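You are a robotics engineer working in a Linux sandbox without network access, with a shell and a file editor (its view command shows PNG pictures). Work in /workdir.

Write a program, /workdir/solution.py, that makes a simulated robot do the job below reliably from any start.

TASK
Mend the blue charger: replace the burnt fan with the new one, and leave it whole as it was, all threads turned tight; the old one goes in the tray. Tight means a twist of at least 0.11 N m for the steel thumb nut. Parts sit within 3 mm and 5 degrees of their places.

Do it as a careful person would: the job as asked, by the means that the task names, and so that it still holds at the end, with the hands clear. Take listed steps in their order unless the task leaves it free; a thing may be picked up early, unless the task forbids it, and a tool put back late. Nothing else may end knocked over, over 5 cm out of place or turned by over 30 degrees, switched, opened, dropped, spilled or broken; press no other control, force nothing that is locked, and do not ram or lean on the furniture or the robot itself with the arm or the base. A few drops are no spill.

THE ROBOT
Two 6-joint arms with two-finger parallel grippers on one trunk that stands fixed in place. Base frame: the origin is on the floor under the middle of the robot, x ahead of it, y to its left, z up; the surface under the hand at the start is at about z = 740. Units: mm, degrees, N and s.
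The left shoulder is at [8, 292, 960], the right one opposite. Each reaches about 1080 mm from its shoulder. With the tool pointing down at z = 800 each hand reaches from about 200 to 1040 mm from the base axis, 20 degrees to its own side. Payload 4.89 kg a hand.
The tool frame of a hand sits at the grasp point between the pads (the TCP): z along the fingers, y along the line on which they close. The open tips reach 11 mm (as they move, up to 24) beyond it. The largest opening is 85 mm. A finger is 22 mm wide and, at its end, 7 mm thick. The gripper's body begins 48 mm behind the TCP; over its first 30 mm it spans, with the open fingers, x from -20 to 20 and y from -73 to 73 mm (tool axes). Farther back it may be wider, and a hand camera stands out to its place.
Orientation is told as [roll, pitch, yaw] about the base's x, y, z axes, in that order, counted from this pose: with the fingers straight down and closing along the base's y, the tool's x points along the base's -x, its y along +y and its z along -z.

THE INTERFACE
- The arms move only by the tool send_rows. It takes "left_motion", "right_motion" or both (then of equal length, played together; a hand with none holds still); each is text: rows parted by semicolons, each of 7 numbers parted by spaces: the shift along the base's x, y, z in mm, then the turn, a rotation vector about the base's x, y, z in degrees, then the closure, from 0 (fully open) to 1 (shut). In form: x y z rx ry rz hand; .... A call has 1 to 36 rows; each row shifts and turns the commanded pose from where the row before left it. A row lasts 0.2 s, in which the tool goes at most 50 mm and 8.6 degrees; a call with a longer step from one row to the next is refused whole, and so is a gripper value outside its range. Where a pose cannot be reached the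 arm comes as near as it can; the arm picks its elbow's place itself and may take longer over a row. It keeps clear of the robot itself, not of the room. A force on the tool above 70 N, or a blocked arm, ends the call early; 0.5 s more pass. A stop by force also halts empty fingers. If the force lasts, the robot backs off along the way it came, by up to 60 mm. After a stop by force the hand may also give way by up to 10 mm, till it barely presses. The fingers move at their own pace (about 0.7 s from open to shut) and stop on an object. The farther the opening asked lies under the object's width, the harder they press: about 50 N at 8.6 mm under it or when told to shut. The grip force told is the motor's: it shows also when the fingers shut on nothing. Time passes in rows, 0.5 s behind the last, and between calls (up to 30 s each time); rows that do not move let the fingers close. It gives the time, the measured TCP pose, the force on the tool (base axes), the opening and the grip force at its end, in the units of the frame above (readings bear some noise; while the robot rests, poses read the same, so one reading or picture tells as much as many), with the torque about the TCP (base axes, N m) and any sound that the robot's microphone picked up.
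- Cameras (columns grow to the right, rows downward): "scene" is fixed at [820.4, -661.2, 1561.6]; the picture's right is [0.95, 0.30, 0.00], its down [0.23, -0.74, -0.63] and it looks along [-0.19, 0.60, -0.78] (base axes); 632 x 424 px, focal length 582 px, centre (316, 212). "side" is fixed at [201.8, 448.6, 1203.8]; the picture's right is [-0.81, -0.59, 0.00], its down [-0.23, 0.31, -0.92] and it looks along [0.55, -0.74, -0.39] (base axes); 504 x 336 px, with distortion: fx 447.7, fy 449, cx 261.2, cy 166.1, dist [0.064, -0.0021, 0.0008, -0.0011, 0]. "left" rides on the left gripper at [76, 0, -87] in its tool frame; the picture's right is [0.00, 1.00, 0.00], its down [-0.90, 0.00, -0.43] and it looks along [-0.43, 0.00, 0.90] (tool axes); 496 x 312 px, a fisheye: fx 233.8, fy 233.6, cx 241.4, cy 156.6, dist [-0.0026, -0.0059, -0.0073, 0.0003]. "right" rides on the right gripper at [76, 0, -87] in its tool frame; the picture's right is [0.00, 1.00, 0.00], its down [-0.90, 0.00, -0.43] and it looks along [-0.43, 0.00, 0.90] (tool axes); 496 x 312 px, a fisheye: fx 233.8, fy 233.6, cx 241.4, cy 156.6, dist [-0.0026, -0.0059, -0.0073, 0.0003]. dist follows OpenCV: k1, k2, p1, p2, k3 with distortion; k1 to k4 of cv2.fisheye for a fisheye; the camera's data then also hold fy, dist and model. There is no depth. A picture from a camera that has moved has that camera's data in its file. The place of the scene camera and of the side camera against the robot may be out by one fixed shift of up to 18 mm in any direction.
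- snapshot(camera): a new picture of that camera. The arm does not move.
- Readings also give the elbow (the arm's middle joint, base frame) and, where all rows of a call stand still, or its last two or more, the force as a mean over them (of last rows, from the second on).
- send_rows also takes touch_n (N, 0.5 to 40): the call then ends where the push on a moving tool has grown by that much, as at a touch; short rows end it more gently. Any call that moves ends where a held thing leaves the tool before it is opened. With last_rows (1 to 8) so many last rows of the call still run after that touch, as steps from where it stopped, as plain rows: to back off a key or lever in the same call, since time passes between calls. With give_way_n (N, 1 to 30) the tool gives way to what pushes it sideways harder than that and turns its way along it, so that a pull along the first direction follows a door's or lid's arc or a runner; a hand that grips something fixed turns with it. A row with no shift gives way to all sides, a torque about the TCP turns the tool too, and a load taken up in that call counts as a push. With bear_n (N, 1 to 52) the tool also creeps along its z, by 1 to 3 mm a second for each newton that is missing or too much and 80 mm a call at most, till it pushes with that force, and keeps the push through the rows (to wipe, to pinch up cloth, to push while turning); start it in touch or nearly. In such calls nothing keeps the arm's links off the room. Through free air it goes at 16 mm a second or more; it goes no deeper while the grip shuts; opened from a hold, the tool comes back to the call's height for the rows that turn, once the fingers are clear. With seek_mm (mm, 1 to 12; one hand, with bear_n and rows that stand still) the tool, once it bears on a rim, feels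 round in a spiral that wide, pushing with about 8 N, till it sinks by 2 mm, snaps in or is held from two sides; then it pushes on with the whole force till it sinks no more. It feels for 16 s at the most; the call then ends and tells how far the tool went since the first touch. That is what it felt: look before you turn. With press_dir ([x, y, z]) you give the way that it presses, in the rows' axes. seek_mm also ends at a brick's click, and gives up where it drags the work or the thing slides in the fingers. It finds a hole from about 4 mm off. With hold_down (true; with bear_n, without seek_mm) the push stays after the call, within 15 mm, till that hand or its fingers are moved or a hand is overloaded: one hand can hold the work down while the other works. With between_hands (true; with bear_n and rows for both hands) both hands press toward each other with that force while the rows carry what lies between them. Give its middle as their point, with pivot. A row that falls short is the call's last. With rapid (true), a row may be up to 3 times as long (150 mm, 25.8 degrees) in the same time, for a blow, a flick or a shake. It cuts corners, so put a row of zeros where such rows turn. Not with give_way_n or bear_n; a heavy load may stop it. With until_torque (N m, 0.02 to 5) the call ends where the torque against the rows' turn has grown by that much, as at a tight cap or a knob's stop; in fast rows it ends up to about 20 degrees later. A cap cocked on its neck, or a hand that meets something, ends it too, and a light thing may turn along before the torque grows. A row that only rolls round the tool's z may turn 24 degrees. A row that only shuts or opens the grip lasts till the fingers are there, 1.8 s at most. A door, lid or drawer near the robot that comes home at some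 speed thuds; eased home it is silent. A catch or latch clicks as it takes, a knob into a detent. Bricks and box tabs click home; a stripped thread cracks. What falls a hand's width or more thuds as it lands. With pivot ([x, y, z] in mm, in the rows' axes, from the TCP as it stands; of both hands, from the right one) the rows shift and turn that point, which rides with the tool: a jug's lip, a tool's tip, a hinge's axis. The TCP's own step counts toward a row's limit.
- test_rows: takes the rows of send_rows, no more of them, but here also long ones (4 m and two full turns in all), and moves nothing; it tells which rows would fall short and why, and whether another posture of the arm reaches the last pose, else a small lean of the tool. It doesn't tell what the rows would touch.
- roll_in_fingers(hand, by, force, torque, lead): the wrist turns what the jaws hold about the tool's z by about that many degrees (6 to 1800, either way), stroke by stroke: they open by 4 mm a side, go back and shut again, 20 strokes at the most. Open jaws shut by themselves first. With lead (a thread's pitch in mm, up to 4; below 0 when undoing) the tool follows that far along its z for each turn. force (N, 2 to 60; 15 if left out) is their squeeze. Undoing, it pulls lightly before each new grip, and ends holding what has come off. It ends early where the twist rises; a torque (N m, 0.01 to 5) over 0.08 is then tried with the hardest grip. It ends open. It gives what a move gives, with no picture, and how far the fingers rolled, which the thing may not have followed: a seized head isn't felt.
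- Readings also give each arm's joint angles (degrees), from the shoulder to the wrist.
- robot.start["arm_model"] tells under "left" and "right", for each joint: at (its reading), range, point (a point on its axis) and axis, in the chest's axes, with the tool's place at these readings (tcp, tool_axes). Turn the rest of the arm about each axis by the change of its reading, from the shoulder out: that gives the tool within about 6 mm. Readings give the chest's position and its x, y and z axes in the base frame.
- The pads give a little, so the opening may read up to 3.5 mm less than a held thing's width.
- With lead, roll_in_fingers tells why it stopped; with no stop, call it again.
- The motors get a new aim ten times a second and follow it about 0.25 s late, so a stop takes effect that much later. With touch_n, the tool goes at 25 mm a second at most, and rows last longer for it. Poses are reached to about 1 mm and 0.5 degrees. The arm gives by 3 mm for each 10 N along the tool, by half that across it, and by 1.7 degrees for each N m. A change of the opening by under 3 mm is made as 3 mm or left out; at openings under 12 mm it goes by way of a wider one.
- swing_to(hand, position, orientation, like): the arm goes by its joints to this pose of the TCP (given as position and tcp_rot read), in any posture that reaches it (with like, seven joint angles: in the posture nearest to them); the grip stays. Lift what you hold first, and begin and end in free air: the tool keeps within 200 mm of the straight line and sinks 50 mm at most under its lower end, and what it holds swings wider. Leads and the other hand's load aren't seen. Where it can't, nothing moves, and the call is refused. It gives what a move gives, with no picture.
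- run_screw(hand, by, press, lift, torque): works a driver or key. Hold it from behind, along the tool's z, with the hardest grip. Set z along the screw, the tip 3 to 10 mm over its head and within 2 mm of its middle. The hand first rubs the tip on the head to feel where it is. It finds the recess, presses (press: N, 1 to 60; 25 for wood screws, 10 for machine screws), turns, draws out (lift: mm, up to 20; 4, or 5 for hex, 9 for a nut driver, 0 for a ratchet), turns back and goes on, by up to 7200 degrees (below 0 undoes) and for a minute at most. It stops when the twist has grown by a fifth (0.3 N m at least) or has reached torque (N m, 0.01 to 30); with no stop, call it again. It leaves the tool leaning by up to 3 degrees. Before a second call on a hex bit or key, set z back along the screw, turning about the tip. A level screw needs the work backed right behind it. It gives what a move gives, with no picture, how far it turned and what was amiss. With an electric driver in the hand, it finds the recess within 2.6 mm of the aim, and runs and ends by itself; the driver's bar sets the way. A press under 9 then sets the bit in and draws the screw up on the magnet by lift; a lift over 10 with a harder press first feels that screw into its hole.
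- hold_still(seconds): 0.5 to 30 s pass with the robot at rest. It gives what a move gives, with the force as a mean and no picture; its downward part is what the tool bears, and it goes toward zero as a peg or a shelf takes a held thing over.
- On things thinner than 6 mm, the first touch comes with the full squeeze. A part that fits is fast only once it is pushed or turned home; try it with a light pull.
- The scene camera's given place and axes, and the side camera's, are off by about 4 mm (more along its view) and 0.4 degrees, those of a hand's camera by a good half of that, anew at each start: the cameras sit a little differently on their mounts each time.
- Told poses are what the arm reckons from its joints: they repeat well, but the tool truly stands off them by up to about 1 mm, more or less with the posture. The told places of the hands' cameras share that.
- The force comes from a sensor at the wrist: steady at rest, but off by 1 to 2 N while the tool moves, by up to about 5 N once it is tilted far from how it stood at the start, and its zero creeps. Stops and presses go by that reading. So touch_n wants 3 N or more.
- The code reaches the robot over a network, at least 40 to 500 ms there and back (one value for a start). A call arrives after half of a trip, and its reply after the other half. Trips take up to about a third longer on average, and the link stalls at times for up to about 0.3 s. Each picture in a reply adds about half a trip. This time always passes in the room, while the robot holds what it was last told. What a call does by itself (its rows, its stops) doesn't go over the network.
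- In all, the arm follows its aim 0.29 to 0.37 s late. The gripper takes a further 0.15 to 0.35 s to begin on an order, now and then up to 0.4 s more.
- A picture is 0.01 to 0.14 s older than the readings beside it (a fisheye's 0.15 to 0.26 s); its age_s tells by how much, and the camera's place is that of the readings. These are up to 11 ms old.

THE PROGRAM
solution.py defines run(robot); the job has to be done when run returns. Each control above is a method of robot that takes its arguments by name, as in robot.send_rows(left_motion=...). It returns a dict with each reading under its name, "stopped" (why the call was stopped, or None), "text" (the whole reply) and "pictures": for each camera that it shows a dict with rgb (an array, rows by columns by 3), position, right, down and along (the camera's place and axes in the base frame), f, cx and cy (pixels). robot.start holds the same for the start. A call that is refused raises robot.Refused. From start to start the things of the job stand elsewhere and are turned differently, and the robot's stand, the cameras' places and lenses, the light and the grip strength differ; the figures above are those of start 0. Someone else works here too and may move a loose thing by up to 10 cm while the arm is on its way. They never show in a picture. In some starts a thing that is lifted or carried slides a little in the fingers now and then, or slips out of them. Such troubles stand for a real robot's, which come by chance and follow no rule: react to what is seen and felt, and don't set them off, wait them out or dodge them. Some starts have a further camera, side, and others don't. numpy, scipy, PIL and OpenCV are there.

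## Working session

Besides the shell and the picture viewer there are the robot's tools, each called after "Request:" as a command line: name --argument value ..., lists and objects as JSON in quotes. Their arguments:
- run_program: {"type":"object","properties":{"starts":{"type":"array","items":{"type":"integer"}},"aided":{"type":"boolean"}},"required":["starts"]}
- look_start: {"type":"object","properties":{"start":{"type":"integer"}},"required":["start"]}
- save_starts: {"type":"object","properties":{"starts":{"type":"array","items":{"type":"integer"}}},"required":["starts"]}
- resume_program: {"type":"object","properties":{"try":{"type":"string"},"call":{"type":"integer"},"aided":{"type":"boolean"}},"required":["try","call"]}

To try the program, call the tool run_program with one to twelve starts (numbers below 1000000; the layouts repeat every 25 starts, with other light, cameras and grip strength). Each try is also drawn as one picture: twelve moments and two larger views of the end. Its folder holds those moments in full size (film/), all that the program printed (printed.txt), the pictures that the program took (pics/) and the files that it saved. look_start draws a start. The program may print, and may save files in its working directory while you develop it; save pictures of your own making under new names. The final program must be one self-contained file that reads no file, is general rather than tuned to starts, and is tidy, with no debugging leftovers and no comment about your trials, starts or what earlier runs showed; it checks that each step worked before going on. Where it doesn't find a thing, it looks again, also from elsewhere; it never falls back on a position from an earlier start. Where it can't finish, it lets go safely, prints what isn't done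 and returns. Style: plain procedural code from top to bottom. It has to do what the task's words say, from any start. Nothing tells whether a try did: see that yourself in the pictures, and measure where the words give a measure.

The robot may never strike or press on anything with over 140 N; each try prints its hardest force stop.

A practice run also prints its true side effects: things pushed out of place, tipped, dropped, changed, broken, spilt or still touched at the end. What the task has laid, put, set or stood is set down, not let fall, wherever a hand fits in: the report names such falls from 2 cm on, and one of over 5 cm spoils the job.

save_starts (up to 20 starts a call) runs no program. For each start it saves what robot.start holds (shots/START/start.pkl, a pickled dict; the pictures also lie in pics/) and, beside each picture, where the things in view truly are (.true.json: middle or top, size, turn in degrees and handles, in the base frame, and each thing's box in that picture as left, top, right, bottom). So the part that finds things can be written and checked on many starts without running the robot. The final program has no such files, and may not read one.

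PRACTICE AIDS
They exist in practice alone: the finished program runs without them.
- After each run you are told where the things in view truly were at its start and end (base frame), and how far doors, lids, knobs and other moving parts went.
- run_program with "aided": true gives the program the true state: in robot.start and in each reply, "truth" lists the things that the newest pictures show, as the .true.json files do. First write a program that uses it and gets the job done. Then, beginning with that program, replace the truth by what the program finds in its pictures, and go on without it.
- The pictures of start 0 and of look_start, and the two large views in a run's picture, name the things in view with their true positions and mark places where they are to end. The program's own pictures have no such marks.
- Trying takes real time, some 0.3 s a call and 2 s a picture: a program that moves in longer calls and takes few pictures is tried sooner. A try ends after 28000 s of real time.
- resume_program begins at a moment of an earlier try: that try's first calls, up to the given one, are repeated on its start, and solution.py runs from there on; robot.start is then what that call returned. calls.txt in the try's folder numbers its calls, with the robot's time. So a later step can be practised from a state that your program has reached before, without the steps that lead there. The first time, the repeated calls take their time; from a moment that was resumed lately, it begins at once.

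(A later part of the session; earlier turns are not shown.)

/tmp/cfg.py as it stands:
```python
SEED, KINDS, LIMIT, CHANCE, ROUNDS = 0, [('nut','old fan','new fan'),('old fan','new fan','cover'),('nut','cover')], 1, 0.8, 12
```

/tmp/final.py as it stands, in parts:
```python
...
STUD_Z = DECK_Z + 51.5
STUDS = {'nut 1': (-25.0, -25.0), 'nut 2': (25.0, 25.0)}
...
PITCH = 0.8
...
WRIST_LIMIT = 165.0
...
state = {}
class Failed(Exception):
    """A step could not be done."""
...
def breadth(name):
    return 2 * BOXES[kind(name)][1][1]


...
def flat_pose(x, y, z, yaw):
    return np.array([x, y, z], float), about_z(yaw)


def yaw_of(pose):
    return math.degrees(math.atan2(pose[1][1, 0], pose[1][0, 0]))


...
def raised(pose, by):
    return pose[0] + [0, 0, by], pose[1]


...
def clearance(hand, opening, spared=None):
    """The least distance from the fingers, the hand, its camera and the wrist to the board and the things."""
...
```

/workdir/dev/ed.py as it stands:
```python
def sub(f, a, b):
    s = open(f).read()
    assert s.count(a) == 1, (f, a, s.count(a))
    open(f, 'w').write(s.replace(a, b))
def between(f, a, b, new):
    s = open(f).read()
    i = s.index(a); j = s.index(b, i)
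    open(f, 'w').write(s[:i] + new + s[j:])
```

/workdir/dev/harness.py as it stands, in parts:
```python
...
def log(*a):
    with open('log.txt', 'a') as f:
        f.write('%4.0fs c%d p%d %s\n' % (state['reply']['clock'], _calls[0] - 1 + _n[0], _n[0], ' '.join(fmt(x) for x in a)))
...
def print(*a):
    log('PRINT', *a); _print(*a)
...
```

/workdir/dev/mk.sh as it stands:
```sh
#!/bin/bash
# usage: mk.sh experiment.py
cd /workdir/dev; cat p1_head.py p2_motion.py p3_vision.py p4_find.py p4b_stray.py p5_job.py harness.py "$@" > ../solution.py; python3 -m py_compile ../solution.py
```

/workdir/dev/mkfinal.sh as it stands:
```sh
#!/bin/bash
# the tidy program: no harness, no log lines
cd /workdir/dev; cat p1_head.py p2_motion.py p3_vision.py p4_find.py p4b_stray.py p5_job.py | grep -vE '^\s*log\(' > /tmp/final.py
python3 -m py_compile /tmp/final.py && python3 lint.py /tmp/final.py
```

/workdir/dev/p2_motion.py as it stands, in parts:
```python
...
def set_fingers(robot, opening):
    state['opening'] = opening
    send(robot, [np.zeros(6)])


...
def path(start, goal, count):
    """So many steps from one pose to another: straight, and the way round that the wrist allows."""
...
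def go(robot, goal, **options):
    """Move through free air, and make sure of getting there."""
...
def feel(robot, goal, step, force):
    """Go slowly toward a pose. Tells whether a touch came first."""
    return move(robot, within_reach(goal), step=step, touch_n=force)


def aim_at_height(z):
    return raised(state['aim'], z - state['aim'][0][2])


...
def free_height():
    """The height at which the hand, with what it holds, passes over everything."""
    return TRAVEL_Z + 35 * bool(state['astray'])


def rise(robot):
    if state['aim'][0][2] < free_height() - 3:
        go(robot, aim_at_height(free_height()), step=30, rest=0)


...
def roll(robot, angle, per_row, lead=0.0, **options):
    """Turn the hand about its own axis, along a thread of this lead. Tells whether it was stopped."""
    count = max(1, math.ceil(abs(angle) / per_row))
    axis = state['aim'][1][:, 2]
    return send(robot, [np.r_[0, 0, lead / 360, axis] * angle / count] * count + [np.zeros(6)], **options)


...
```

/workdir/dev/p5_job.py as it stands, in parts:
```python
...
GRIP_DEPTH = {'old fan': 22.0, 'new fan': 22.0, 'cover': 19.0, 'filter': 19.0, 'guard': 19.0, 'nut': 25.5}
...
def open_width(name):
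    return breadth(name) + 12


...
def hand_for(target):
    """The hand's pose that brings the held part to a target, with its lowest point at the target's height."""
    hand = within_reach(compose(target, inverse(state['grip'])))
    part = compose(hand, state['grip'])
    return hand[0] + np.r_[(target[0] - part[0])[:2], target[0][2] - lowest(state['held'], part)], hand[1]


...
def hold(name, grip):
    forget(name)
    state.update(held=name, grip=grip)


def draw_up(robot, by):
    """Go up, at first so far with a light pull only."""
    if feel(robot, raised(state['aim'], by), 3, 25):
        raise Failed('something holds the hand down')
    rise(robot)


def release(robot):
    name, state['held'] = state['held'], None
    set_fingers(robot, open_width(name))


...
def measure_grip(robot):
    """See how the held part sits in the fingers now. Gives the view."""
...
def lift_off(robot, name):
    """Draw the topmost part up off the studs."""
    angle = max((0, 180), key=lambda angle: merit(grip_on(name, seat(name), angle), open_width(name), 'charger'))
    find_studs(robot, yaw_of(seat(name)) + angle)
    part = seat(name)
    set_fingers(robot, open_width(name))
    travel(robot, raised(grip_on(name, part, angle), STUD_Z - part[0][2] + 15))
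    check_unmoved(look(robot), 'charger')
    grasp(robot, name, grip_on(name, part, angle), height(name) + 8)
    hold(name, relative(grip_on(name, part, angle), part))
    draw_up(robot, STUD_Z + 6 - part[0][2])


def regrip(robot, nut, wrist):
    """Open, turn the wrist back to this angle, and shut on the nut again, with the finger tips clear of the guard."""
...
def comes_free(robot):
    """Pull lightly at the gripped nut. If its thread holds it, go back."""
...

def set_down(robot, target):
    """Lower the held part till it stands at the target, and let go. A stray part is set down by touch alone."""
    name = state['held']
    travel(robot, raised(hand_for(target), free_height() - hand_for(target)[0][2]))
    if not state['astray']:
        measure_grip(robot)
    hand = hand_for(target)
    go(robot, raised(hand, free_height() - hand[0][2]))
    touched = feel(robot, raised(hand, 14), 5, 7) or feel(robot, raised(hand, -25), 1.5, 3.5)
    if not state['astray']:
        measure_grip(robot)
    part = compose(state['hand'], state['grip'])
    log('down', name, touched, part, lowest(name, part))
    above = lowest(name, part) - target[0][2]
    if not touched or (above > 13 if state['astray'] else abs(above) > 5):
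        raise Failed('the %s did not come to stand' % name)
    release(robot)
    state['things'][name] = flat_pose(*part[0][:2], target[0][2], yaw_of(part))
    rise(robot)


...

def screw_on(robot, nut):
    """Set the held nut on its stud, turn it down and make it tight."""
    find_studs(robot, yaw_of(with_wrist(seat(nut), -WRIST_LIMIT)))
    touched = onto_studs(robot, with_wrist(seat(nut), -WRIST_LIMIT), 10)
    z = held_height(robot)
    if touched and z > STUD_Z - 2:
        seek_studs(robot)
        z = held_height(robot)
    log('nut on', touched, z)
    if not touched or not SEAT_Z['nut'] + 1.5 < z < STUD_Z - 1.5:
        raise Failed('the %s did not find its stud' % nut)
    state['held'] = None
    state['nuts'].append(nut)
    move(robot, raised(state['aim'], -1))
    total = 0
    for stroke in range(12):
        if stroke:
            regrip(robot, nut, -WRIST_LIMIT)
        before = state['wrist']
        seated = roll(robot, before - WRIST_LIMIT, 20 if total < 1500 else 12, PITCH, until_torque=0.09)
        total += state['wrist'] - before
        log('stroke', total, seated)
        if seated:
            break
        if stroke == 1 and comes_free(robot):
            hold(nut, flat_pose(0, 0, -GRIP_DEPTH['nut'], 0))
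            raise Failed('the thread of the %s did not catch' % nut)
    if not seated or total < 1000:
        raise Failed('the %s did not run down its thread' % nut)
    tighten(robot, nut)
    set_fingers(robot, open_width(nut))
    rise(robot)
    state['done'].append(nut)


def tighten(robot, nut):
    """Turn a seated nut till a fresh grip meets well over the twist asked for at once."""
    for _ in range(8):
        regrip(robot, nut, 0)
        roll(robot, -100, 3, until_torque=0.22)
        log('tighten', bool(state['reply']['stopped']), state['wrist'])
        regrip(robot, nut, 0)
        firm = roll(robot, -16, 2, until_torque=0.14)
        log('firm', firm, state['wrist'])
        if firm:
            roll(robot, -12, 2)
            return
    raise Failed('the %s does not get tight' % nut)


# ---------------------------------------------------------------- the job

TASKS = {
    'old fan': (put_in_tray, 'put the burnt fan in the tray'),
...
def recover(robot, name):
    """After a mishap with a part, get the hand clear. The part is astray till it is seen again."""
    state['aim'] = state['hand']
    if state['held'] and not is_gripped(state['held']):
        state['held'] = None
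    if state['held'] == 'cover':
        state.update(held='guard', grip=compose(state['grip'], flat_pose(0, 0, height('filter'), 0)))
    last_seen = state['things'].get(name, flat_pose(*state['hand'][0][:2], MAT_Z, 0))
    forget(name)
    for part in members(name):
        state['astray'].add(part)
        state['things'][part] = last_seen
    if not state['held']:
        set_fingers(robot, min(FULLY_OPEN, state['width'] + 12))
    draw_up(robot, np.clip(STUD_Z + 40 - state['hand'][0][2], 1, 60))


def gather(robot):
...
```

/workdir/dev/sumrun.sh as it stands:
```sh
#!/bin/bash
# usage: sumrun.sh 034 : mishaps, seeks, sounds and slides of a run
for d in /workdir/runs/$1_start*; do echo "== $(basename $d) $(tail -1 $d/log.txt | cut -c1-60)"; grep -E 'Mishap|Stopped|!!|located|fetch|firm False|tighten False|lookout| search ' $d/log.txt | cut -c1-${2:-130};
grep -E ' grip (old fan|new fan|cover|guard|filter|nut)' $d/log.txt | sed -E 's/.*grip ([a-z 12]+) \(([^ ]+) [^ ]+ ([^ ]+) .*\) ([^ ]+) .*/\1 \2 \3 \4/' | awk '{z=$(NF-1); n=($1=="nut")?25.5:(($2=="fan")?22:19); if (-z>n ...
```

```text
truly, at the start (base frame, mm): blue charger middle [723.0, -79.0, 795.0], turned -124.0 degrees; new fan middle [900.0, -73.0, 754.0], turned 110.0 degrees; white dust filter middle [723.0, -79.0, 828.0], turned -124.0 degrees; grey finger guard middle [723.0, -79.0, 837.0], turned -124.0 degrees; steel thumb nut middle [717.0, -45.0, 848.0], turned -124.0 degrees; steel thumb nut middle [730.0, -114.0, 848.0], turned -124.0 degrees; burnt fan middle [721.0, -83.0, 810.0], turned -124.0 degrees; tray top [810.0, 90.0, 746.0], turned -90.0 degrees; brown return box right front ear middle [707.0, 300.0, 741.0], turned to -0.0 degrees (shut 90.0, open 0.0); silver finned converter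 middle [794.0, 210.0, 752.0], turned 3.0 degrees; brown return box right side middle [776.0, 299.0, 741.0], turned to 0.0 degrees (shut 90.0, open 0.0); brown return box inner wall middle [663.0, 400.0, 741.0], turned to 0.0 degrees (shut 90.0, open 0.0); brown return box wall top middle [685.0, 400.0, 741.0], turned to -0.0 degrees (shut 90.0, open 0.0); brown return box front wall middle [708.0, 400.0, 741.0], turned to -0.0 degrees (shut 90.0, open 0.0); brown return box middle [776.0, 400.0, 741.0], turned -90.0 degrees; brown return box right back ear middle [843.0, 300.0, 741.0], turned to 0.0 degrees (shut 90.0, open 0.0)
truly, at the end (base frame, mm): blue charger middle [723.0, -80.0, 795.0], turned -124.0 degrees; new fan middle [721.0, -84.0, 810.0], turned -125.0 degrees; white dust filter middle [723.0, -80.0, 828.0], turned -125.0 degrees; grey finger guard middle [723.0, -80.0, 837.0], turned -125.0 degrees; steel thumb nut middle [717.0, -45.0, 848.0], turned -4.0 degrees; steel thumb nut middle [730.0, -115.0, 848.0], turned -102.0 degrees; burnt fan middle [809.0, 89.0, 758.0], turned -90.0 degrees; tray top [810.0, 90.0, 746.0], turned -90.0 degrees; tray middle [810.0, 90.0, 754.0], turned -90.0 degrees; silver finned converter middle [794.0, 210.0, 752.0], turned 3.0 degrees; fan leaflet middle [1061.0, -88.0, 874.0], turned -88.0 degrees; brown return box right side middle [776.0, 299.0, 741.0], turned to 0.0 degrees (shut 90.0, open 0.0); brown return box right back ear middle [843.0, 300.0, 741.0], turned to 0.0 degrees (shut 90.0, open 0.0); brown return box right front ear middle [707.0, 300.0, 741.0], turned to -0.0 degrees (shut 90.0, open 0.0); brown return box right lid wing middle [909.0, 310.0, 741.0], turned to 0.0 degrees (shut 90.0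, open 0.0); brown return box inner wall middle [663.0, 400.0, 741.0], turned to 0.0 degrees (shut 90.0, open 0.0)
truly, parts that move: brown return box right front ear turns from 90 (shut) to 0 (open) degrees: -0 at the start, -0 to -0 on the way, -0 at the end; brown return box right side turns from 90 (shut) to 0 (open) degrees: 0 at the start, 0 to 0 on the way, 0 at the end; brown return box inner wall turns from 90 (shut) to 0 (open) degrees: 0 at the start, 0 to 0 on the way, 0 at the end; brown return box wall top turns from 90 (shut) to 0 (open) degrees: -0 at the start, -0 to -0 on the way, -0 at the end; brown return box front wall turns from 90 (shut) to 0 (open) degrees: -0 at the start, -0 to -0 on the way, -0 at the end; brown return box right back ear turns from 90 (shut) to 0 (open) degrees: 0 at the start, 0 to 0 on the way, 0 at the end; brown return box left front ear turns from 90 (shut) to 0 (open) degrees: -0 at the start, -0 to -0 on the way, -0 at the end; brown return box right lid wing turns from 90 (shut) to 0 (open) degrees: 0 at the start, 0 to 0 on the way, 0 at the end
Mishap: the nut 2 has moved.
Done: the new fan is in, both nuts are tight and the burnt fan is in the tray.

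start 532: the program ran to its end; ended at 772 s after 385 calls; force stops 0; side effects: none; picture: runs/047_start532/film.png
truly, at the start (base frame, mm): blue charger middle [592.0, -107.0, 795.0], turned -97.0 degrees; new fan middle [741.0, -91.0, 754.0], turned 103.0 degrees; white dust filter middle [592.0, -107.0, 828.0], turned -97.0 degrees; grey finger guard middle [592.0, -107.0, 837.0], turned -97.0 degrees; steel thumb nut middle [570.0, -79.0, 848.0], turned -97.0 degrees; steel thumb nut middle [614.0, -134.0, 848.0], turned -97.0 degrees; burnt fan middle [592.0, -111.0, 810.0], turned -97.0 degrees; tray top [659.0, 90.0, 746.0], turned -90.0 degrees; silver finned converter middle [644.0, 211.0, 752.0], turned 3.0 degrees; brown return box right front ear middle [556.0, 300.0, 741.0], turned to -0.0 degrees (shut 90.0, open 0.0); tray middle [659.0, 90.0, 754.0], turned -90.0 degrees; brown return box right side middle [626.0, 300.0, 741.0], turned to 0.0 degrees (shut 90.0, open 0.0); brown return box right back ear middle [693.0, 300.0, 741.0], turned to 0.0 degrees (shut 90.0, open 0.0); brown return box wall top middle [535.0, 400.0, 741.0], turned to -0.0 degrees (shut 90.0, open 0.0); brown return box inner wall middle [513.0, 400.0, 741.0], turned to 0.0 degrees (shut 90.0, open 0.0); brown return box front wall middle [557.0, 400.0, 741.0], turned to -0.0 degrees (shut 90.0, open 0.0)
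truly, at the end (base frame, mm): blue charger middle [591.0, -109.0, 795.0], turned -96.0 degrees; new fan middle [591.0, -113.0, 810.0], turned -97.0 degrees; white dust filter middle [592.0, -109.0, 828.0], turned -96.0 degrees; grey finger guard middle [592.0, -109.0, 837.0], turned -96.0 degrees; steel thumb nut middle [569.0, -81.0, 848.0], turned -4.0 degrees; steel thumb nut middle [614.0, -136.0, 848.0], turned 142.0 degrees; burnt fan middle [659.0, 91.0, 758.0], turned -90.0 degrees; tray top [659.0, 90.0, 746.0], turned -90.0 degrees; tray middle [659.0, 90.0, 754.0], turned -90.0 degrees; silver finned converter middle [644.0, 211.0, 752.0], turned 3.0 degrees; fan leaflet middle [916.0, -93.0, 874.0], turned -95.0 degrees; brown return box inner wall middle [513.0, 400.0, 741.0], turned to 0.0 degrees (shut 90.0, open 0.0); brown return box left front ear middle [556.0, 501.0, 741.0], turned to -0.0 degrees (shut 90.0, open 0.0); brown return box wall top middle [535.0, 400.0, 741.0], turned to -0.0 degrees (shut 90.0, open 0.0); brown return box front wall middle [557.0, 400.0, 741.0], turned to -0.0 degrees (shut 90.0, open 0.0); brown return box right side middle [626.0, 300.0, 741.0], turned to 0.0 degrees (shut 90.0, open 0.0)
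truly, parts that move: brown return box right front ear turns from 90 (shut) to 0 (open) degrees: -0 at the start, -0 to -0 on the way, -0 at the end; brown return box right side turns from 90 (shut) to 0 (open) degrees: 0 at the start, 0 to 0 on the way, 0 at the end; brown return box right back ear turns from 90 (shut) to 0 (open) degrees: 0 at the start, 0 to 0 on the way, 0 at the end; brown return box wall top turns from 90 (shut) to 0 (open) degrees: -0 at the start, -0 to -0 on the way, -0 at the end; brown return box inner wall turns from 90 (shut) to 0 (open) degrees: 0 at the start, 0 to 0 on the way, 0 at the end; brown return box front wall turns from 90 (shut) to 0 (open) degrees: -0 at the start, -0 to -0 on the way, -0 at the end; brown return box left front ear turns from 90 (shut) to 0 (open) degrees: -0 at the start, -0 to -0 on the way, -0 at the end; brown return box left side turns from 90 (shut) to 0 (open) degrees: 0 at the start, 0 to 0 on the way, 0 at the end
Done: the new fan is in, both nuts are tight and the burnt fan is in the tray.

start 533: the program ran to its end; ended at 832 s after 405 calls; force stops 0; side effects: none; picture: runs/047_start533/film.png
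truly, at the start (base frame, mm): blue charger middle [814.0, -48.0, 795.0], turned -103.0 degrees; new fan middle [637.0, 1.0, 754.0], turned -144.0 degrees; white dust filter middle [814.0, -48.0, 828.0], turned -103.0 degrees; grey finger guard middle [814.0, -48.0, 837.0], turned -103.0 degrees; steel thumb nut middle [795.0, -18.0, 848.0], turned -103.0 degrees; steel thumb nut middle [833.0, -78.0, 848.0], turned -103.0 degrees; burnt fan middle [813.0, -52.0, 810.0], turned -103.0 degrees; tray top [709.0, 140.0, 746.0], turned -90.0 degrees; brown return box right front ear middle [606.0, 350.0, 741.0], turned to -0.0 degrees (shut 90.0, open 0.0); silver finned converter middle [694.0, 261.0, 752.0], turned 3.0 degrees; brown return box right side middle [676.0, 350.0, 741.0], turned to 0.0 degrees (shut 90.0, open 0.0); brown return box inner wall middle [563.0, 450.0, 741.0], turned to 0.0 degrees (shut 90.0, open 0.0); brown return box wall top middle [585.0, 450.0, 741.0], turned to -0.0 degrees (shut 90.0, open 0.0); brown return box front wall middle [607.0, 450.0, 741.0], turned to -0.0 degrees (shut 90.0, open 0.0); tray middle [709.0, 140.0, 754.0], turned -90.0 degrees
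truly, at the end (base frame, mm): blue charger middle [814.0, -48.0, 795.0], turned -104.0 degrees; new fan middle [813.0, -52.0, 810.0], turned -104.0 degrees; white dust filter middle [814.0, -48.0, 828.0], turned -104.0 degrees; grey finger guard middle [814.0, -48.0, 837.0], turned -104.0 degrees; steel thumb nut middle [796.0, -18.0, 848.0], turned -3.0 degrees; steel thumb nut middle [833.0, -79.0, 848.0], turned 25.0 degrees; burnt fan middle [710.0, 139.0, 758.0], turned -90.0 degrees; tray top [709.0, 140.0, 746.0], turned -90.0 degrees; tray middle [709.0, 140.0, 754.0], turned -90.0 degrees; silver finned converter middle [694.0, 261.0, 752.0], turned 3.0 degrees; brown return box inner wall middle [563.0, 450.0, 741.0], turned to 0.0 degrees (shut 90.0, open 0.0); brown return box wall top middle [585.0, 450.0, 741.0], turned to -0.0 degrees (shut 90.0, open 0.0); brown return box right side middle [676.0, 350.0, 741.0], turned to 0.0 degrees (shut 90.0, open 0.0); brown return box right back ear middle [743.0, 350.0, 741.0], turned to 0.0 degrees (shut 90.0, open 0.0); brown return box front wall middle [607.0, 450.0, 741.0], turned to -0.0 degrees (shut 90.0, open 0.0); fan leaflet middle [1033.0, -19.0, 874.0], turned -89.0 degrees
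truly, parts that move: brown return box right front ear turns from 90 (shut) to 0 (open) degrees: -0 at the start, -0 to -0 on the way, -0 at the end; brown return box right side turns from 90 (shut) to 0 (open) degrees: 0 at the start, 0 to 0 on the way, 0 at the end; brown return box inner wall turns from 90 (shut) to 0 (open) degrees: 0 at the start, 0 to 0 on the way, 0 at the end; brown return box wall top turns from 90 (shut) to 0 (open) degrees: -0 at the start, -0 to -0 on the way, -0 at the end; brown return box front wall turns from 90 (shut) to 0 (open) degrees: -0 at the start, -0 to -0 on the way, -0 at the end; brown return box left front ear turns from 90 (shut) to 0 (open) degrees: -0 at the start, -0 to -0 on the way, -0 at the end; brown return box left side turns from 90 (shut) to 0 (open) degrees: 0 at the start, 0 to 0 on the way, 0 at the end; brown return box right lid wing turns from 90 (shut) to 0 (open) degrees: 0 at the start, 0 to 0 on the way, 0 at the end
Done: the new fan is in, both nuts are tight and the burnt fan is in the tray.

start 534: the program ran to its end; ended at 712 s after 368 calls; force stops 0; side effects: none; picture: runs/047_start534/film.png
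truly, at the start (base frame, mm): blue charger middle [824.0, -26.0, 795.0], turned -48.0 degrees; new fan middle [582.0, -191.0, 754.0], turned 3.0 degrees; white dust filter middle [824.0, -26.0, 828.0], turned -48.0 degrees; grey finger guard middle [824.0, -26.0, 837.0], turned -48.0 degrees; steel thumb nut middle [789.0, -24.0, 848.0], turned -48.0 degrees; steel thumb nut middle [859.0, -28.0, 848.0], turned -48.0 degrees; burnt fan middle [827.0, -29.0, 810.0], turned -48.0 degrees; tray top [619.0, 41.0, 746.0], turned -10.0 degrees; silver finned converter middle [694.0, 311.0, 752.0], turned 3.0 degrees; tray middle [619.0, 41.0, 754.0], turned -10.0 degrees; brown return box right front ear middle [606.0, 400.0, 741.0], turned to -0.0 degrees (shut 90.0, open 0.0); brown return box right side middle [676.0, 400.0, 741.0], turned to 0.0 degrees (shut 90.0, open 0.0); brown return box inner wall middle [563.0, 500.0, 741.0], turned to 0.0 degrees (shut 90.0, open 0.0); brown return box wall top middle [585.0, 500.0, 741.0], turned to -0.0 degrees (shut 90.0, open 0.0); brown return box right back ear middle [743.0, 400.0, 741.0], turned to 0.0 degrees (shut 90.0, open 0.0); brown return box front wall middle [607.0, 500.0, 741.0], turned to -0.0 degrees (shut 90.0, open 0.0)
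truly, at the end (base frame, mm): blue charger middle [824.0, -26.0, 795.0], turned -48.0 degrees; new fan middle [827.0, -30.0, 810.0], turned -47.0 degrees; white dust filter middle [824.0, -26.0, 828.0], turned -48.0 degrees; grey finger guard middle [823.0, -26.0, 837.0], turned -48.0 degrees; steel thumb nut middle [788.0, -24.0, 848.0], turned 57.0 degrees; steel thumb nut middle [859.0, -28.0, 848.0], turned -153.0 degrees; burnt fan middle [620.0, 41.0, 758.0], turned -10.0 degrees; tray top [619.0, 41.0, 746.0], turned -10.0 degrees; tray middle [619.0, 41.0, 754.0], turned -10.0 degrees; brown return box inner wall middle [563.0, 500.0, 741.0], turned to 0.0 degrees (shut 90.0, open 0.0); brown return box wall top middle [585.0, 500.0, 741.0], turned to -0.0 degrees (shut 90.0, open 0.0); silver finned converter middle [694.0, 311.0, 752.0], turned 3.0 degrees; brown return box front wall middle [607.0, 500.0, 741.0], turned to -0.0 degrees (shut 90.0, open 0.0); brown return box right front ear middle [606.0, 400.0, 741.0], turned to -0.0 degrees (shut 90.0, open 0.0); brown return box left front ear middle [606.0, 601.0, 741.0], turned to -0.0 degrees (shut 90.0, open 0.0); brown return box middle [676.0, 500.0, 741.0], turned -90.0 degrees
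truly, parts that move: brown return box right front ear turns from 90 (shut) to 0 (open) degrees: -0 at the start, -0 to -0 on the way, -0 at the end; brown return box right side turns from 90 (shut) to 0 (open) degrees: 0 at the start, 0 to 0 on the way, 0 at the end; brown return box inner wall turns from 90 (shut) to 0 (open) degrees: 0 at the start, 0 to 0 on the way, 0 at the end; brown return box wall top turns from 90 (shut) to 0 (open) degrees: -0 at the start, -0 to -0 on the way, -0 at the end; brown return box right back ear turns from 90 (shut) to 0 (open) degrees: 0 at the start, 0 to 0 on the way, 0 at the end; brown return box front wall turns from 90 (shut) to 0 (open) degrees: -0 at the start, -0 to -0 on the way, -0 at the end; brown return box left front ear turns from 90 (shut) to 0 (open) degrees: -0 at the start, -0 to -0 on the way, -0 at the end; brown return box left side turns from 90 (shut) to 0 (open) degrees: 0 at the start, 0 to 0 on the way, 0 at the end
Done: the new fan is in, both nuts are tight and the burnt fan is in the tray.

start 535: the program ran to its end; ended at 722 s after 372 calls; force stops 0; side effects: none; picture: runs/047_start535/film.png
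truly, at the start (base frame, mm): blue charger middle [781.0, -80.0, 795.0], turned -137.0 degrees; new fan middle [594.0, -83.0, 754.0], turned -164.0 degrees; white dust filter middle [781.0, -80.0, 828.0], turned -137.0 degrees; grey finger guard middle [781.0, -80.0, 837.0], turned -137.0 degrees; steel thumb nut middle [782.0, -45.0, 848.0], turned -137.0 degrees; steel thumb nut middle [780.0, -116.0, 848.0], turned -137.0 degrees; burnt fan middle [778.0, -83.0, 810.0], turned -137.0 degrees; tray top [710.0, 140.0, 746.0], turned -90.0 degrees; silver finned converter middle [694.0, 260.0, 752.0], turned 3.0 degrees; tray middle [710.0, 140.0, 754.0], turned -90.0 degrees; brown return box right front ear middle [607.0, 350.0, 741.0], turned to -0.0 degrees (shut 90.0, open 0.0); brown return box right side middle [676.0, 349.0, 741.0], turned to 0.0 degrees (shut 90.0, open 0.0); brown return box right back ear middle [743.0, 350.0, 741.0], turned to 0.0 degrees (shut 90.0, open 0.0); brown return box front wall middle [608.0, 450.0, 741.0], turned to -0.0 degrees (shut 90.0, open 0.0); brown return box wall top middle [585.0, 450.0, 741.0], turned to -0.0 degrees (shut 90.0, open 0.0); brown return box inner wall middle [563.0, 450.0, 741.0], turned to 0.0 degrees (shut 90.0, open 0.0)
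truly, at the end (base frame, mm): blue charger middle [781.0, -80.0, 795.0], turned -137.0 degrees; new fan middle [778.0, -83.0, 810.0], turned -137.0 degrees; white dust filter middle [781.0, -80.0, 828.0], turned -137.0 degrees; grey finger guard middle [781.0, -80.0, 837.0], turned -137.0 degrees; steel thumb nut middle [782.0, -45.0, 848.0], turned -34.0 degrees; steel thumb nut middle [780.0, -115.0, 848.0], turned -39.0 degrees; burnt fan middle [710.0, 140.0, 758.0], turned -90.0 degrees; tray top [710.0, 140.0, 746.0], turned -90.0 degrees; tray middle [710.0, 140.0, 754.0], turned -90.0 degrees; silver finned converter middle [694.0, 260.0, 752.0], turned 3.0 degrees; brown return box inner wall middle [563.0, 450.0, 741.0], turned to 0.0 degrees (shut 90.0, open 0.0); brown return box right side middle [676.0, 349.0, 741.0], turned to 0.0 degrees (shut 90.0, open 0.0); brown return box right back ear middle [743.0, 350.0, 741.0], turned to 0.0 degrees (shut 90.0, open 0.0); brown return box wall top middle [585.0, 450.0, 741.0], turned to -0.0 degrees (shut 90.0, open 0.0); brown return box front wall middle [608.0, 450.0, 741.0], turned to -0.0 degrees (shut 90.0, open 0.0); brown return box right front ear middle [607.0, 350.0, 741.0], turned to -0.0 degrees (shut 90.0, open 0.0)
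truly, parts that move: brown return box right front ear turns from 90 (shut) to 0 (open) degrees: -0 at the start, -0 to -0 on the way, -0 at the end; brown return box right side turns from 90 (shut) to 0 (open) degrees: 0 at the start, 0 to 0 on the way, 0 at the end; brown return box right back ear turns from 90 (shut) to 0 (open) degrees: 0 at the start, 0 to 0 on the way, 0 at the end; brown return box front wall turns from 90 (shut) to 0 (open) degrees: -0 at the start, -0 to -0 on the way, -0 at the end; brown return box wall top turns from 90 (shut) to 0 (open) degrees: -0 at the start, -0 to -0 on the way, -0 at the end; brown return box inner wall turns from 90 (shut) to 0 (open) degrees: 0 at the start, 0 to 0 on the way, 0 at the end; brown return box left front ear turns from 90 (shut) to 0 (open) degrees: -0 at the start, -0 to -0 on the way, -0 at the end; brown return box left side turns from 90 (shut) to 0 (open) degrees: 0 at the start, 0 to 0 on the way, 0 at the end
Done: the new fan is in, both nuts are tight and the burnt fan is in the tray.

start 536: the program ran to its end; ended at 936 s after 480 calls; force stops 0; side effects: none; picture: runs/047_start536/film.png
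truly, at the start (base frame, mm): blue charger middle [849.0, -61.0, 795.0], turned -118.0 degrees; new fan middle [909.0, -224.0, 754.0], turned 82.0 degrees; white dust filter middle [849.0, -61.0, 828.0], turned -118.0 degrees; grey finger guard middle [849.0, -61.0, 837.0], turned -118.0 degrees; steel thumb nut middle [838.0, -27.0, 848.0], turned -118.0 degrees; steel thumb nut middle [859.0, -95.0, 848.0], turned -118.0 degrees; burnt fan middle [846.0, -65.0, 810.0], turned -118.0 degrees; tray top [859.0, 140.0, 746.0], turned -90.0 degrees; brown return box right front ear middle [756.0, 350.0, 741.0], turned to -0.0 degrees (shut 90.0, open 0.0); brown return box inner wall middle [713.0, 450.0, 741.0], turned to 0.0 degrees (shut 90.0, open 0.0); brown return box wall top middle [735.0, 450.0, 741.0], turned to -0.0 degrees (shut 90.0, open 0.0); silver finned converter middle [844.0, 261.0, 752.0], turned 3.0 degrees; brown return box front wall middle [757.0, 450.0, 741.0], turned to -0.0 degrees (shut 90.0, open 0.0)
truly, at the end (base frame, mm): blue charger middle [848.0, -61.0, 795.0], turned -118.0 degrees; new fan middle [846.0, -65.0, 810.0], turned -118.0 degrees; white dust filter middle [848.0, -61.0, 828.0], turned -118.0 degrees; grey finger guard middle [848.0, -61.0, 837.0], turned -118.0 degrees; steel thumb nut middle [838.0, -27.0, 848.0], turned -13.0 degrees; steel thumb nut middle [859.0, -95.0, 848.0], turned -160.0 degrees; burnt fan middle [858.0, 141.0, 758.0], turned -91.0 degrees; tray top [859.0, 140.0, 746.0], turned -90.0 degrees; tray middle [859.0, 140.0, 754.0], turned -90.0 degrees; silver finned converter middle [844.0, 261.0, 752.0], turned 3.0 degrees; brown return box right side middle [826.0, 350.0, 741.0], turned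 to 0.0 degrees (shut 90.0, open 0.0); brown return box right back ear middle [893.0, 350.0, 741.0], turned to 0.0 degrees (shut 90.0, open 0.0); brown return box right front ear middle [756.0, 350.0, 741.0], turned to -0.0 degrees (shut 90.0, open 0.0); brown return box right lid wing middle [959.0, 360.0, 741.0], turned to 0.0 degrees (shut 90.0, open 0.0); fan leaflet middle [1208.0, -37.0, 874.0], turned -91.0 degrees; brown return box inner wall middle [713.0, 450.0, 741.0], turned to 0.0 degrees (shut 90.0, open 0.0)
truly, parts that move: brown return box right front ear turns from 90 (shut) to 0 (open) degrees: -0 at the start, -0 to -0 on the way, -0 at the end; brown return box inner wall turns from 90 (shut) to 0 (open) degrees: 0 at the start, 0 to 0 on the way, 0 at the end; brown return box wall top turns from 90 (shut) to 0 (open) degrees: -0 at the start, -0 to -0 on the way, -0 at the end; brown return box front wall turns from 90 (shut) to 0 (open) degrees: -0 at the start, -0 to -0 on the way, -0 at the end; brown return box right side turns from 90 (shut) to 0 (open) degrees: 0 at the start, 0 to 0 on the way, 0 at the end; brown return box right back ear turns from 90 (shut) to 0 (open) degrees: 0 at the start, 0 to 0 on the way, 0 at the end; brown return box right lid wing turns from 90 (shut) to 0 (open) degrees: 0 at the start, 0 to 0 on the way, 0 at the end; brown return box back wall turns from 90 (shut) to 0 (open) degrees: 0 at the start, 0 to 0 on the way, 0 at the end
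Mishap: the nut 2 has moved.
Done: the new fan is in, both nuts are tight and the burnt fan is in the tray.
```

```bash
cd /workdir/dev; ./sumrun.sh 047 190
```

```text
== 047_start525  744s c381 p52 PRINT Done: the new fan is in, both nuts are 
 423s c219 p38 !! None stopped in row 2 (right hand): it sank and bears again, or is held from two sides; the commanded pose is now the measured one [622.1, -145.7, 842.1] [-0.1, 0.3, 1.4] 6
 676s c343 p48 tighten False 100.20
 687s c349 p48 firm False 15.60
 698s c353 p48 tighten False 100.30
 706s c357 p48 firm False 15.90
== 047_start526 1218s c581 p103 PRINT Done: the new fan is in, both nuts are
 284s c113 p16 !! None stopped in row 4 (right hand): the held thing left the tool; the commanded pose is now the measured one [779.4, -130.8, 904.5] [0.2, -0.6, -0.2] 0.00
 284s c113 p16 PRINT Mishap: the nut 2 slipped out of the fingers.
 354s c157 p33 located nut 2 (845.5 -159.0 756.0 | 180.0) 180.00
 354s c157 p33 fetch nut 2 (845.5 -150.2 768.5 | -90.0) 30.00 (1.4 0.0 -15.2 | -90.0) (90, 60.0) -44.46 27.51
 457s c213 p50 located nut 2 (800.7 -221.0 749.9 | -174.0) 90.00
 457s c213 p50 fetch nut 2 (798.9 -203.9 768.5 | -84.0) 20.00 (9.8 0.0 -23.3 | -90.0) (0, 62.0) 6.78 21.46
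 569s c274 p67 located nut 2 (739.0 -249.5 742.0 | 180.0) 0.00
 892s c438 p94 tighten False 100.20
 901s c443 p94 firm False 15.90
 917s c449 p94 tighten False 99.90
 925s c453 p94 firm False 16.20
 945s c462 p94 tighten False 99.70
 956s c468 p94 firm False 15.50
 969s c472 p94 tighten False 100.10
 977s c476 p94 firm False 16.30
 995s c484 p94 tighten False 99.70
1004s c488 p94 firm False 16.40
1016s c492 p94 tighten False 99.80
1025s c496 p94 firm False 16.00
1090s c529 p98 !! None stopped in row 2 (right hand): it sank and bears again, or is held from two sides; the commanded pose is now the measured one [679.4, -133.3, 871.3] [0.4, 0.5, 0.3] 15
slid[cover 0.3 -25.3 0.00] slid[old fan 0.1 -28.4 0.00] 
== 047_start527 1307s c798 p191 PRINT Done: the new fan is in, both nuts are
 457s c243 p44 PRINT Mishap: the nut 1 has moved.
 514s c287 p61 located nut 1 (817.1 -95.8 749.9 | 175.1) 90.00
 514s c287 p61 fetch nut 1 (823.5 -93.0 766.1 | -156.0) 0.00 (7.0 0.0 -16.2 | 0.0) (90, 0.0) -24.00 50.90
 538s c301 p61 !! None stopped in row 5 (right hand): the held thing left the tool; the commanded pose is now the measured one [823.4, -93.3, 918.2] [0.2, -0.9, -0.7] 0.00
 538s c301 p61 PRINT Mishap: the nut 1 slipped out of the fingers.
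 590s c345 p78 located nut 1 (796.4 -105.2 749.9 | -4.9) 90.00
 590s c345 p78 fetch nut 1 (780.7 -112.1 768.5 | 24.0) 20.00 (9.8 0.0 -23.3 | 0.0) (0, 62.0) 6.78 1.36
 682s c401 p95 located nut 1 (819.5 -159.0 742.0 | -90.0) 0.00
 705s c416 p96 !! None stopped in row 15 (right hand): the held thing left the tool; the commanded pose is now the measured one [728.5, -119.0, 908.3] [0.4, -1.1, -0.6] 0.00
 705s c416 p96 PRINT Mishap: the nut 1 slipped out of the fingers.
 797s c498 p129 located
 842s c536 p145 located nut 1 (643.6 81.2 749.9 | -36.0) 90.00
 842s c536 p145 fetch nut 1 (642.0 79.0 766.1 | -126.0) 0.00 (-2.7 0.0 -16.2 | 90.0) (90, 0.0) -24.43 3.19
 932s c596 p162 located nut 1 (588.8 180.9 749.9 | -24.0) 90.00
 932s c596 p162 fetch nut 1 (581.9 165.2 768.5 | 66.0) 20.00 (9.8 0.0 -23.3 | -90.0) (0, 62.0) 6.78 20.91
1028s c657 p179 located nut 1 (779.5 80.0 742.0 | 180.0) 0.00
== 047_start528  791s c392 p54 PRINT Done: the new fan is in, both nuts are 
 619s c300 p46 tighten False 99.90
== 047_start529  877s c410 p65 PRINT Done: the new fan is in, both nuts are 
 415s c185 p32 PRINT Mishap: the new fan has moved.
 456s c210 p41 located new fan (821.8 -378.1 741.8 | 148.1) 0.48
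 609s c293 p56 !! None stopped in row 2 (right hand): it sank and bears again, or is held from two sides; the commanded pose is now the measured one [818.5, -186.2, 871.5] [-0.7, 0.2, 0.1] 1
== 047_start530  756s c388 p53 PRINT Done: the new fan is in, both nuts are 
slid[cover 0.5 -25.3 0.00] slid[cover 0.6 -25.3 0.00] slid[old fan -1.1 -29.2 1.43] slid[old fan -0.9 -29.0 1.41] slid[cover -1.7 -22.5 1.23] 
== 047_start531  827s c442 p70 PRINT Done: the new fan is in, both nuts are 
 606s c314 p45 PRINT Mishap: the nut 2 has moved.
 664s c358 p62 located nut 2 (785.5 -280.5 742.0 | 180.0) 0.00
== 047_start532  768s c383 p52 PRINT Done: the new fan is in, both nuts are 
== 047_start533  828s c403 p55 PRINT Done: the new fan is in, both nuts are 
 520s c256 p45 !! None stopped in row 2 (right hand): it sank and bears again, or is held from two sides; the commanded pose is now the measured one [795.3, -17.2, 871.1] [-1.0, 0.3, 1.1] 15
 689s c336 p50 !! None stopped in row 2 (right hand): it sank and bears again, or is held from two sides; the commanded pose is now the measured one [833.4, -77.9, 871.6] [-0.9, -0.3, 1.5] 1
== 047_start534  709s c366 p52 PRINT Done: the new fan is in, both nuts are 
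== 047_start535  718s c370 p52 PRINT Done: the new fan is in, both nuts are 
== 047_start536  932s c478 p70 PRINT Done: the new fan is in, both nuts are 
 602s c299 p45 PRINT Mishap: the nut 2 has moved.
 664s c343 p62 located nut 2 (728.0 -241.0 742.0 | 90.0) 0.00
 774s c397 p66 tighten False 100.20
 787s c405 p66 firm False 15.90
 801s c410 p66 tighten False 100.00
 808s c414 p66 firm False 15.90
 823s c421 p66 tighten False 99.90
 831s c425 p66 firm False 16.30
 843s c429 p66 tighten False 99.90
 850s c433 p66 firm False 16.30
 863s c437 p66 tighten False 99.70
 871s c442 p66 firm False 16.00
 886s c448 p66 tighten False 100.00
 898s c454 p66 firm False 15.90
slid[new fan 0.6 -29.2 0.00] 
```

```bash
cd /workdir/runs; for s in 525 526 536; do echo == $s; grep -E "stroke|tighten|firm True|nut on|pull|seek" 047_start$s/log.txt | grep -v "pull True" | awk '{printf "%s %s %s %s %s; ", $2,$4,$5,$6,$7} END {print ""}'; done; echo; python3 - <<'EOF'
import glob,re
# for each screwing: total at the seated stop, number of tighten rounds
out=[]
for f in sorted(glob.glob('/workdir/runs/04[3-7]_start*/log.txt')):
    tot=None;n=0;ex=0
    for l in open(f):
        w=l.split()
        if w[3:4]==['stroke'] and w[5]=='True': tot=float(w[4]);n=0;ex=0
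        if w[3:4]==['tighten']: n+=1; ex+=float(w[5])
        if w[3:4]==['firm']:
            ex+=float(w[5])
            if w[4]=='True': out.append((f.split('/')[-2],tot,n,ex))
print(len(out)); print([(a[-3:],int(b),c,int(b+d)) for a,b,c,d in out if c>1])
import numpy as np; print(np.percentile([b+d for a,b,c,d in out],[0,5,50,95,100]))
EOF
```

```text
== 525
c61 pull False  ; c106 pull False  ; c219 seek (622.1 -145.7 842.1; c245 nut on True 846.17; c247 stroke 330.00 False ; c251 stroke 660.50 False ; c257 stroke 990.20 False ; c262 stroke 1320.70 False ; c266 stroke 1650.80 False ; c272 stroke 1981.10 False ; c279 stroke 2182.40 True ; c285 tighten True 38.60 ; c289 firm True 4.30 ; c309 nut on True 847.04; c311 stroke 330.40 False ; c315 stroke 660.20 False ; c323 stroke 989.90 False ; c328 stroke 1319.60 False ; c332 stroke 1649.60 False ; c336 stroke 1871.60 True ; c343 tighten False 100.20 ; c353 tighten False 100.30 ; c361 tighten True 97.90 ; c370 firm True 0.30 ; 
== 526
c56 pull False  ; c111 pull False  ; c404 nut on True 847.27; c406 stroke 329.50 False ; c415 stroke 659.60 False ; c424 stroke 989.40 False ; c429 stroke 1319.40 False ; c433 stroke 1440.90 True ; c438 tighten False 100.20 ; c449 tighten False 99.90 ; c462 tighten False 99.70 ; c472 tighten False 100.10 ; c484 tighten False 99.70 ; c492 tighten False 99.80 ; c500 tighten True 64.70 ; c504 firm True 1.10 ; c529 seek (679.4 -133.3 871.3; c530 nut on True 847.06; c532 stroke 330.40 False ; c537 stroke 660.60 False ; c543 stroke 989.90 False ; c547 stroke 1319.60 False ; c551 stroke 1649.50 False ; c555 stroke 1979.70 False ; c559 stroke 2158.60 True ; c566 tighten True 49.30 ; c570 firm True 1.20 ; 
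== 536
c64 pull False  ; c108 pull False  ; c243 nut on True 846.47; c245 stroke 330.50 False ; c252 stroke 660.50 False ; c260 stroke 990.30 False ; c264 stroke 1320.20 False ; c273 stroke 1650.10 False ; c277 stroke 1979.90 False ; c282 stroke 2174.50 True ; c288 tighten True 23.30 ; c292 firm True 0.70 ; c364 nut on True 846.74; c366 stroke 330.00 False ; c372 stroke 660.40 False ; c380 stroke 990.60 False ; c385 stroke 1321.00 False ; c389 stroke 1490.40 True ; c397 tighten False 100.20 ; c410 tighten False 100.00 ; c421 tighten False 99.90 ; c429 tighten False 99.90 ; c437 tighten False 99.70 ; c448 tighten False 100.00 ; c463 tighten True 28.20 ; c467 firm True 0.30 ; 

85
[('524', 2039, 2, 2211), ('501', 1800, 4, 2195), ('525', 1871, 3, 2201), ('526', 1440, 7, 2202), ('536', 1490, 7, 2214)]
[2189.2  2195.28 2205.9  2251.86 2310.8 ]
```

```bash
cd /workdir/runs; sed -n '392,400p' 047_start536/calls.txt | cut -c1-250; ls 047_start536 | head -5; ls 047_start536 | tail -8; grep -n "" 047_start536/log.txt | sed -n '/located/,$p' | cut -c1-120 | head -24
```

```text
392 761.6 s send_rows
393 762.8 s send_rows
394 764.0 s send_rows
395 765.2 s send_rows
396 766.6 s send_rows
397 774.5 s send_rows
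398 775.8 s send_rows
399 777.8 s send_rows
400 779.0 s send_rows
001_survey.pkl
002_survey.pkl
003_confirm.pkl
004_confirm.pkl
005_calibrate.pkl
070_confirm.pkl
calls.txt
film
film.png
log.txt
pics
printed.txt
solution.py
103: 664s c343 p62 located nut 2 (728.0 -241.0 742.0 | 90.0) 0.00
104: 664s c343 p62 NEXT nut 2 None set()
105: 671s c348 p63 measure nut 2 (728.5 -240.5 742.0 | 90.0) 0.95 0.79
106: 682s c355 p63 NEXT nut 2 nut 2 set()
107: 692s c358 p64 measure charger (848.4 -60.9 798.0 | -117.8) 0.98 0.96
108: 692s c358 p64 stack guard (848.3 -60.6 798.0 | -118.1) 0.98
109: 696s c361 p65 grip nut 2 (0.4 -0.0 -22.2 | -0.0) 0.00 1.00 0.45
110: 696s c361 p65 measure charger (848.0 -60.5 798.0 | -118.0) 0.96 0.94
111: 699s c364 p66 grip nut 2 (0.4 0.0 -21.5 | -0.0) 0.00 1.00 0.65
112: 699s c364 p66 nut on True 846.74
113: 705s c366 p66 stroke 330.00 False
114: 719s c372 p66 stroke 660.40 False
115: 721s c373 p66 pull True
116: 735s c380 p66 stroke 990.60 False
117: 748s c385 p66 stroke 1321.00 False
118: 758s c389 p66 stroke 1490.40 True
119: 774s c397 p66 tighten False 100.20
120: 787s c405 p66 firm False 15.90
121: 801s c410 p66 tighten False 100.00
122: 808s c414 p66 firm False 15.90
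123: 823s c421 p66 tighten False 99.90
124: 831s c425 p66 firm False 16.30
125: 843s c429 p66 tighten False 99.90
126: 850s c433 p66 firm False 16.30
```

```bash
cd /workdir/dev; cp p5_job.py bak/p5_job_0310.py; python3 - <<'EOF'
from ed import *
f='p5_job.py'
sub(f, '''    """Go up, at first so far with a light pull only."""
    if feel(robot, raised(state['aim'], by), 3, 25):
        raise Failed('something holds the hand down')
    rise(robot)
''', '''    """Go up with a light pull only."""
    if feel(robot, raised(state['aim'], by), 3, 25):
        raise Failed('something holds the hand down')
''')
sub(f, '''    draw_up(robot, STUD_Z + 6 - part[0][2])
''', '''    draw_up(robot, STUD_Z + 6 - part[0][2])
    rise(robot)
''')
sub(f, '''    draw_up(robot, np.clip(STUD_Z + 40 - state['hand'][0][2], 1, 60))
''', '''    draw_up(robot, np.clip(STUD_Z + 40 - state['hand'][0][2], 1, 60))
    rise(robot)
''')
between(f, 'def set_down(', '''    touched = feel(robot, raised(hand, 14)''', '''def carry_height(goal):
    """How high to carry the held part to this pose of the hand. A nut, which would roll far, stays as low as it can."""
    name = state['held']
    for z in np.arange(max(state['aim'][0][2], goal[0][2] + 35), free_height(), 10) if name in STUDS else ():
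        start = aim_at_height(z)
        way = itertools.accumulate(path(start, raised(goal, z - goal[0][2]), 30), nudged, initial=start)
        if min(clearance(pose, breadth(name), name) for pose in way) > 20:
            return z
    return free_height()


def set_down(robot, target):
    """Lower the held part till it stands at the target, and let go. A stray part is set down by touch alone."""
    name, hand = state['held'], hand_for(target)
    z = carry_height(hand)
    log('carry', float(z))
    rise(robot, z)
    go(robot, raised(hand, z - hand[0][2]))
    if not state['astray']:
        measure_grip(robot)
        hand = hand_for(target)
        go(robot, raised(hand, z - hand[0][2]))
''')
sub('p2_motion.py', '''def rise(robot):
    if state['aim'][0][2] < free_height() - 3:
        go(robot, aim_at_height(free_height()), step=30, rest=0)
''', '''def rise(robot, z=None):
    z = z or free_height()
    if state['aim'][0][2] < z - 3:
        go(robot, aim_at_height(z), step=30, rest=0)
''')
between(f, '''    total = 0
    for stroke in range(12):''', '''

# ---------------------------------------------------------------- the job''', '''    total = 0
    for stroke in range(18):
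        if stroke:
            regrip(robot, nut, -WRIST_LIMIT)
        before = state['wrist']
        stiff = roll(robot, before - WRIST_LIMIT, 20 if total < 1500 else 12, PITCH, until_torque=0.09)
        total += state['wrist'] - before
        log('stroke', total, stiff, state['reply']['right_ft_torque'], state['reply']['right_force'], state['reply']['stopped'])
        if stiff and total < 1000:
            raise Failed('the %s binds on its thread' % nut)
        if stiff and tighten(robot, nut):
            release(robot, nut)
            state['done'].append(nut)
            return
        if stroke == 1 and comes_free(robot):
            hold(nut, flat_pose(0, 0, -GRIP_DEPTH['nut'], 0))
            raise Failed('the thread of the %s did not catch' % nut)
    raise Failed('the %s does not get tight' % nut)
''')
sub(f, '''def screw_on(robot, nut):''', '''def tighten(robot, nut):
    """Turn a nut on firmly. Tells whether a fresh grip then meets well over the twist asked for."""
    regrip(robot, nut, 0)
    roll(robot, -100, 3, until_torque=0.22)
    log('tighten', bool(state['reply']['stopped']), state['wrist'])
    regrip(robot, nut, 0)
    firm = roll(robot, -16, 2, until_torque=0.14)
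    log('firm', firm, state['wrist'])
    if firm:
        roll(robot, -12, 2)
    return firm


def screw_on(robot, nut):''')
sub(f, '''def release(robot):
    name, state['held'] = state['held'], None
    set_fingers(robot, open_width(name))
''', '''def release(robot, name):
    state['held'] = None
    set_fingers(robot, open_width(name))
    rise(robot)
''')
sub(f, '''    release(robot)
    state['things'][name] = flat_pose(*part[0][:2], target[0][2], yaw_of(part))
    rise(robot)
''', '''    state['things'][name] = flat_pose(*part[0][:2], target[0][2], yaw_of(part))
    release(robot, name)
''')
sub(f, '''    release(robot)
    rise(robot)
''', '''    release(robot, name)
''')
EOF
./mkfinal.sh; sed -n '/^def carry_height/,/^def room_for_later/p' p5_job.py; sed -n '/^def tighten/,/^TASKS/p' p5_job.py
```

```text
unused top: []
1736 lines; longest 120 over 120: []
blank runs [] one blank before section 0
def carry_height(goal):
    """How high to carry the held part to this pose of the hand. A nut, which would roll far, stays as low as it can."""
    name = state['held']
    for z in np.arange(max(state['aim'][0][2], goal[0][2] + 35), free_height(), 10) if name in STUDS else ():
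        start = aim_at_height(z)
        way = itertools.accumulate(path(start, raised(goal, z - goal[0][2]), 30), nudged, initial=start)
        if min(clearance(pose, breadth(name), name) for pose in way) > 20:
            return z
    return free_height()


def set_down(robot, target):
    """Lower the held part till it stands at the target, and let go. A stray part is set down by touch alone."""
    name, hand = state['held'], hand_for(target)
    z = carry_height(hand)
    log('carry', float(z))
    rise(robot, z)
    go(robot, raised(hand, z - hand[0][2]))
    if not state['astray']:
        measure_grip(robot)
        hand = hand_for(target)
        go(robot, raised(hand, z - hand[0][2]))
    touched = feel(robot, raised(hand, 14), 5, 7) or feel(robot, raised(hand, -25), 1.5, 3.5)
    if not state['astray']:
        measure_grip(robot)
    part = compose(state['hand'], state['grip'])
    log('down', name, touched, part, lowest(name, part))
    above = lowest(name, part) - target[0][2]
    if not touched or (above > 13 if state['astray'] else abs(above) > 5):
        raise Failed('the %s did not come to stand' % name)
    state['things'][name] = flat_pose(*part[0][:2], target[0][2], yaw_of(part))
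    release(robot, name)


def room_for_later(name, target):
def tighten(robot, nut):
    """Turn a nut on firmly. Tells whether a fresh grip then meets well over the twist asked for."""
    regrip(robot, nut, 0)
    roll(robot, -100, 3, until_torque=0.22)
    log('tighten', bool(state['reply']['stopped']), state['wrist'])
    regrip(robot, nut, 0)
    firm = roll(robot, -16, 2, until_torque=0.14)
    log('firm', firm, state['wrist'])
    if firm:
        roll(robot, -12, 2)
    return firm


def screw_on(robot, nut):
    """Set the held nut on its stud, turn it down and make it tight."""
    find_studs(robot, yaw_of(with_wrist(seat(nut), -WRIST_LIMIT)))
    touched = onto_studs(robot, with_wrist(seat(nut), -WRIST_LIMIT), 10)
    z = held_height(robot)
    if touched and z > STUD_Z - 2:
        seek_studs(robot)
        z = held_height(robot)
    log('nut on', touched, z)
    if not touched or not SEAT_Z['nut'] + 1.5 < z < STUD_Z - 1.5:
        raise Failed('the %s did not find its stud' % nut)
    state['held'] = None
    state['nuts'].append(nut)
    move(robot, raised(state['aim'], -1))
    total = 0
    for stroke in range(18):
        if stroke:
            regrip(robot, nut, -WRIST_LIMIT)
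        before = state['wrist']
        stiff = roll(robot, before - WRIST_LIMIT, 20 if total < 1500 else 12, PITCH, until_torque=0.09)
        total += state['wrist'] - before
        log('stroke', total, stiff, state['reply']['right_ft_torque'], state['reply']['right_force'], state['reply']['stopped'])
        if stiff and total < 1000:
            raise Failed('the %s binds on its thread' % nut)
        if stiff and tighten(robot, nut):
            release(robot, nut)
            state['done'].append(nut)
            return
        if stroke == 1 and comes_free(robot):
            hold(nut, flat_pose(0, 0, -GRIP_DEPTH['nut'], 0))
            raise Failed('the thread of the %s did not catch' % nut)
    raise Failed('the %s does not get tight' % nut)


# ---------------------------------------------------------------- the job

TASKS = {
```

```bash
cd /workdir/dev; echo "SEED, KINDS, LIMIT, CHANCE, ROUNDS = 1, [('nut',)], 1, 0.7, 12" > /tmp/cfg.py; ./mk.sh chaos.py /tmp/cfg.py
```

```text
(no output)
```

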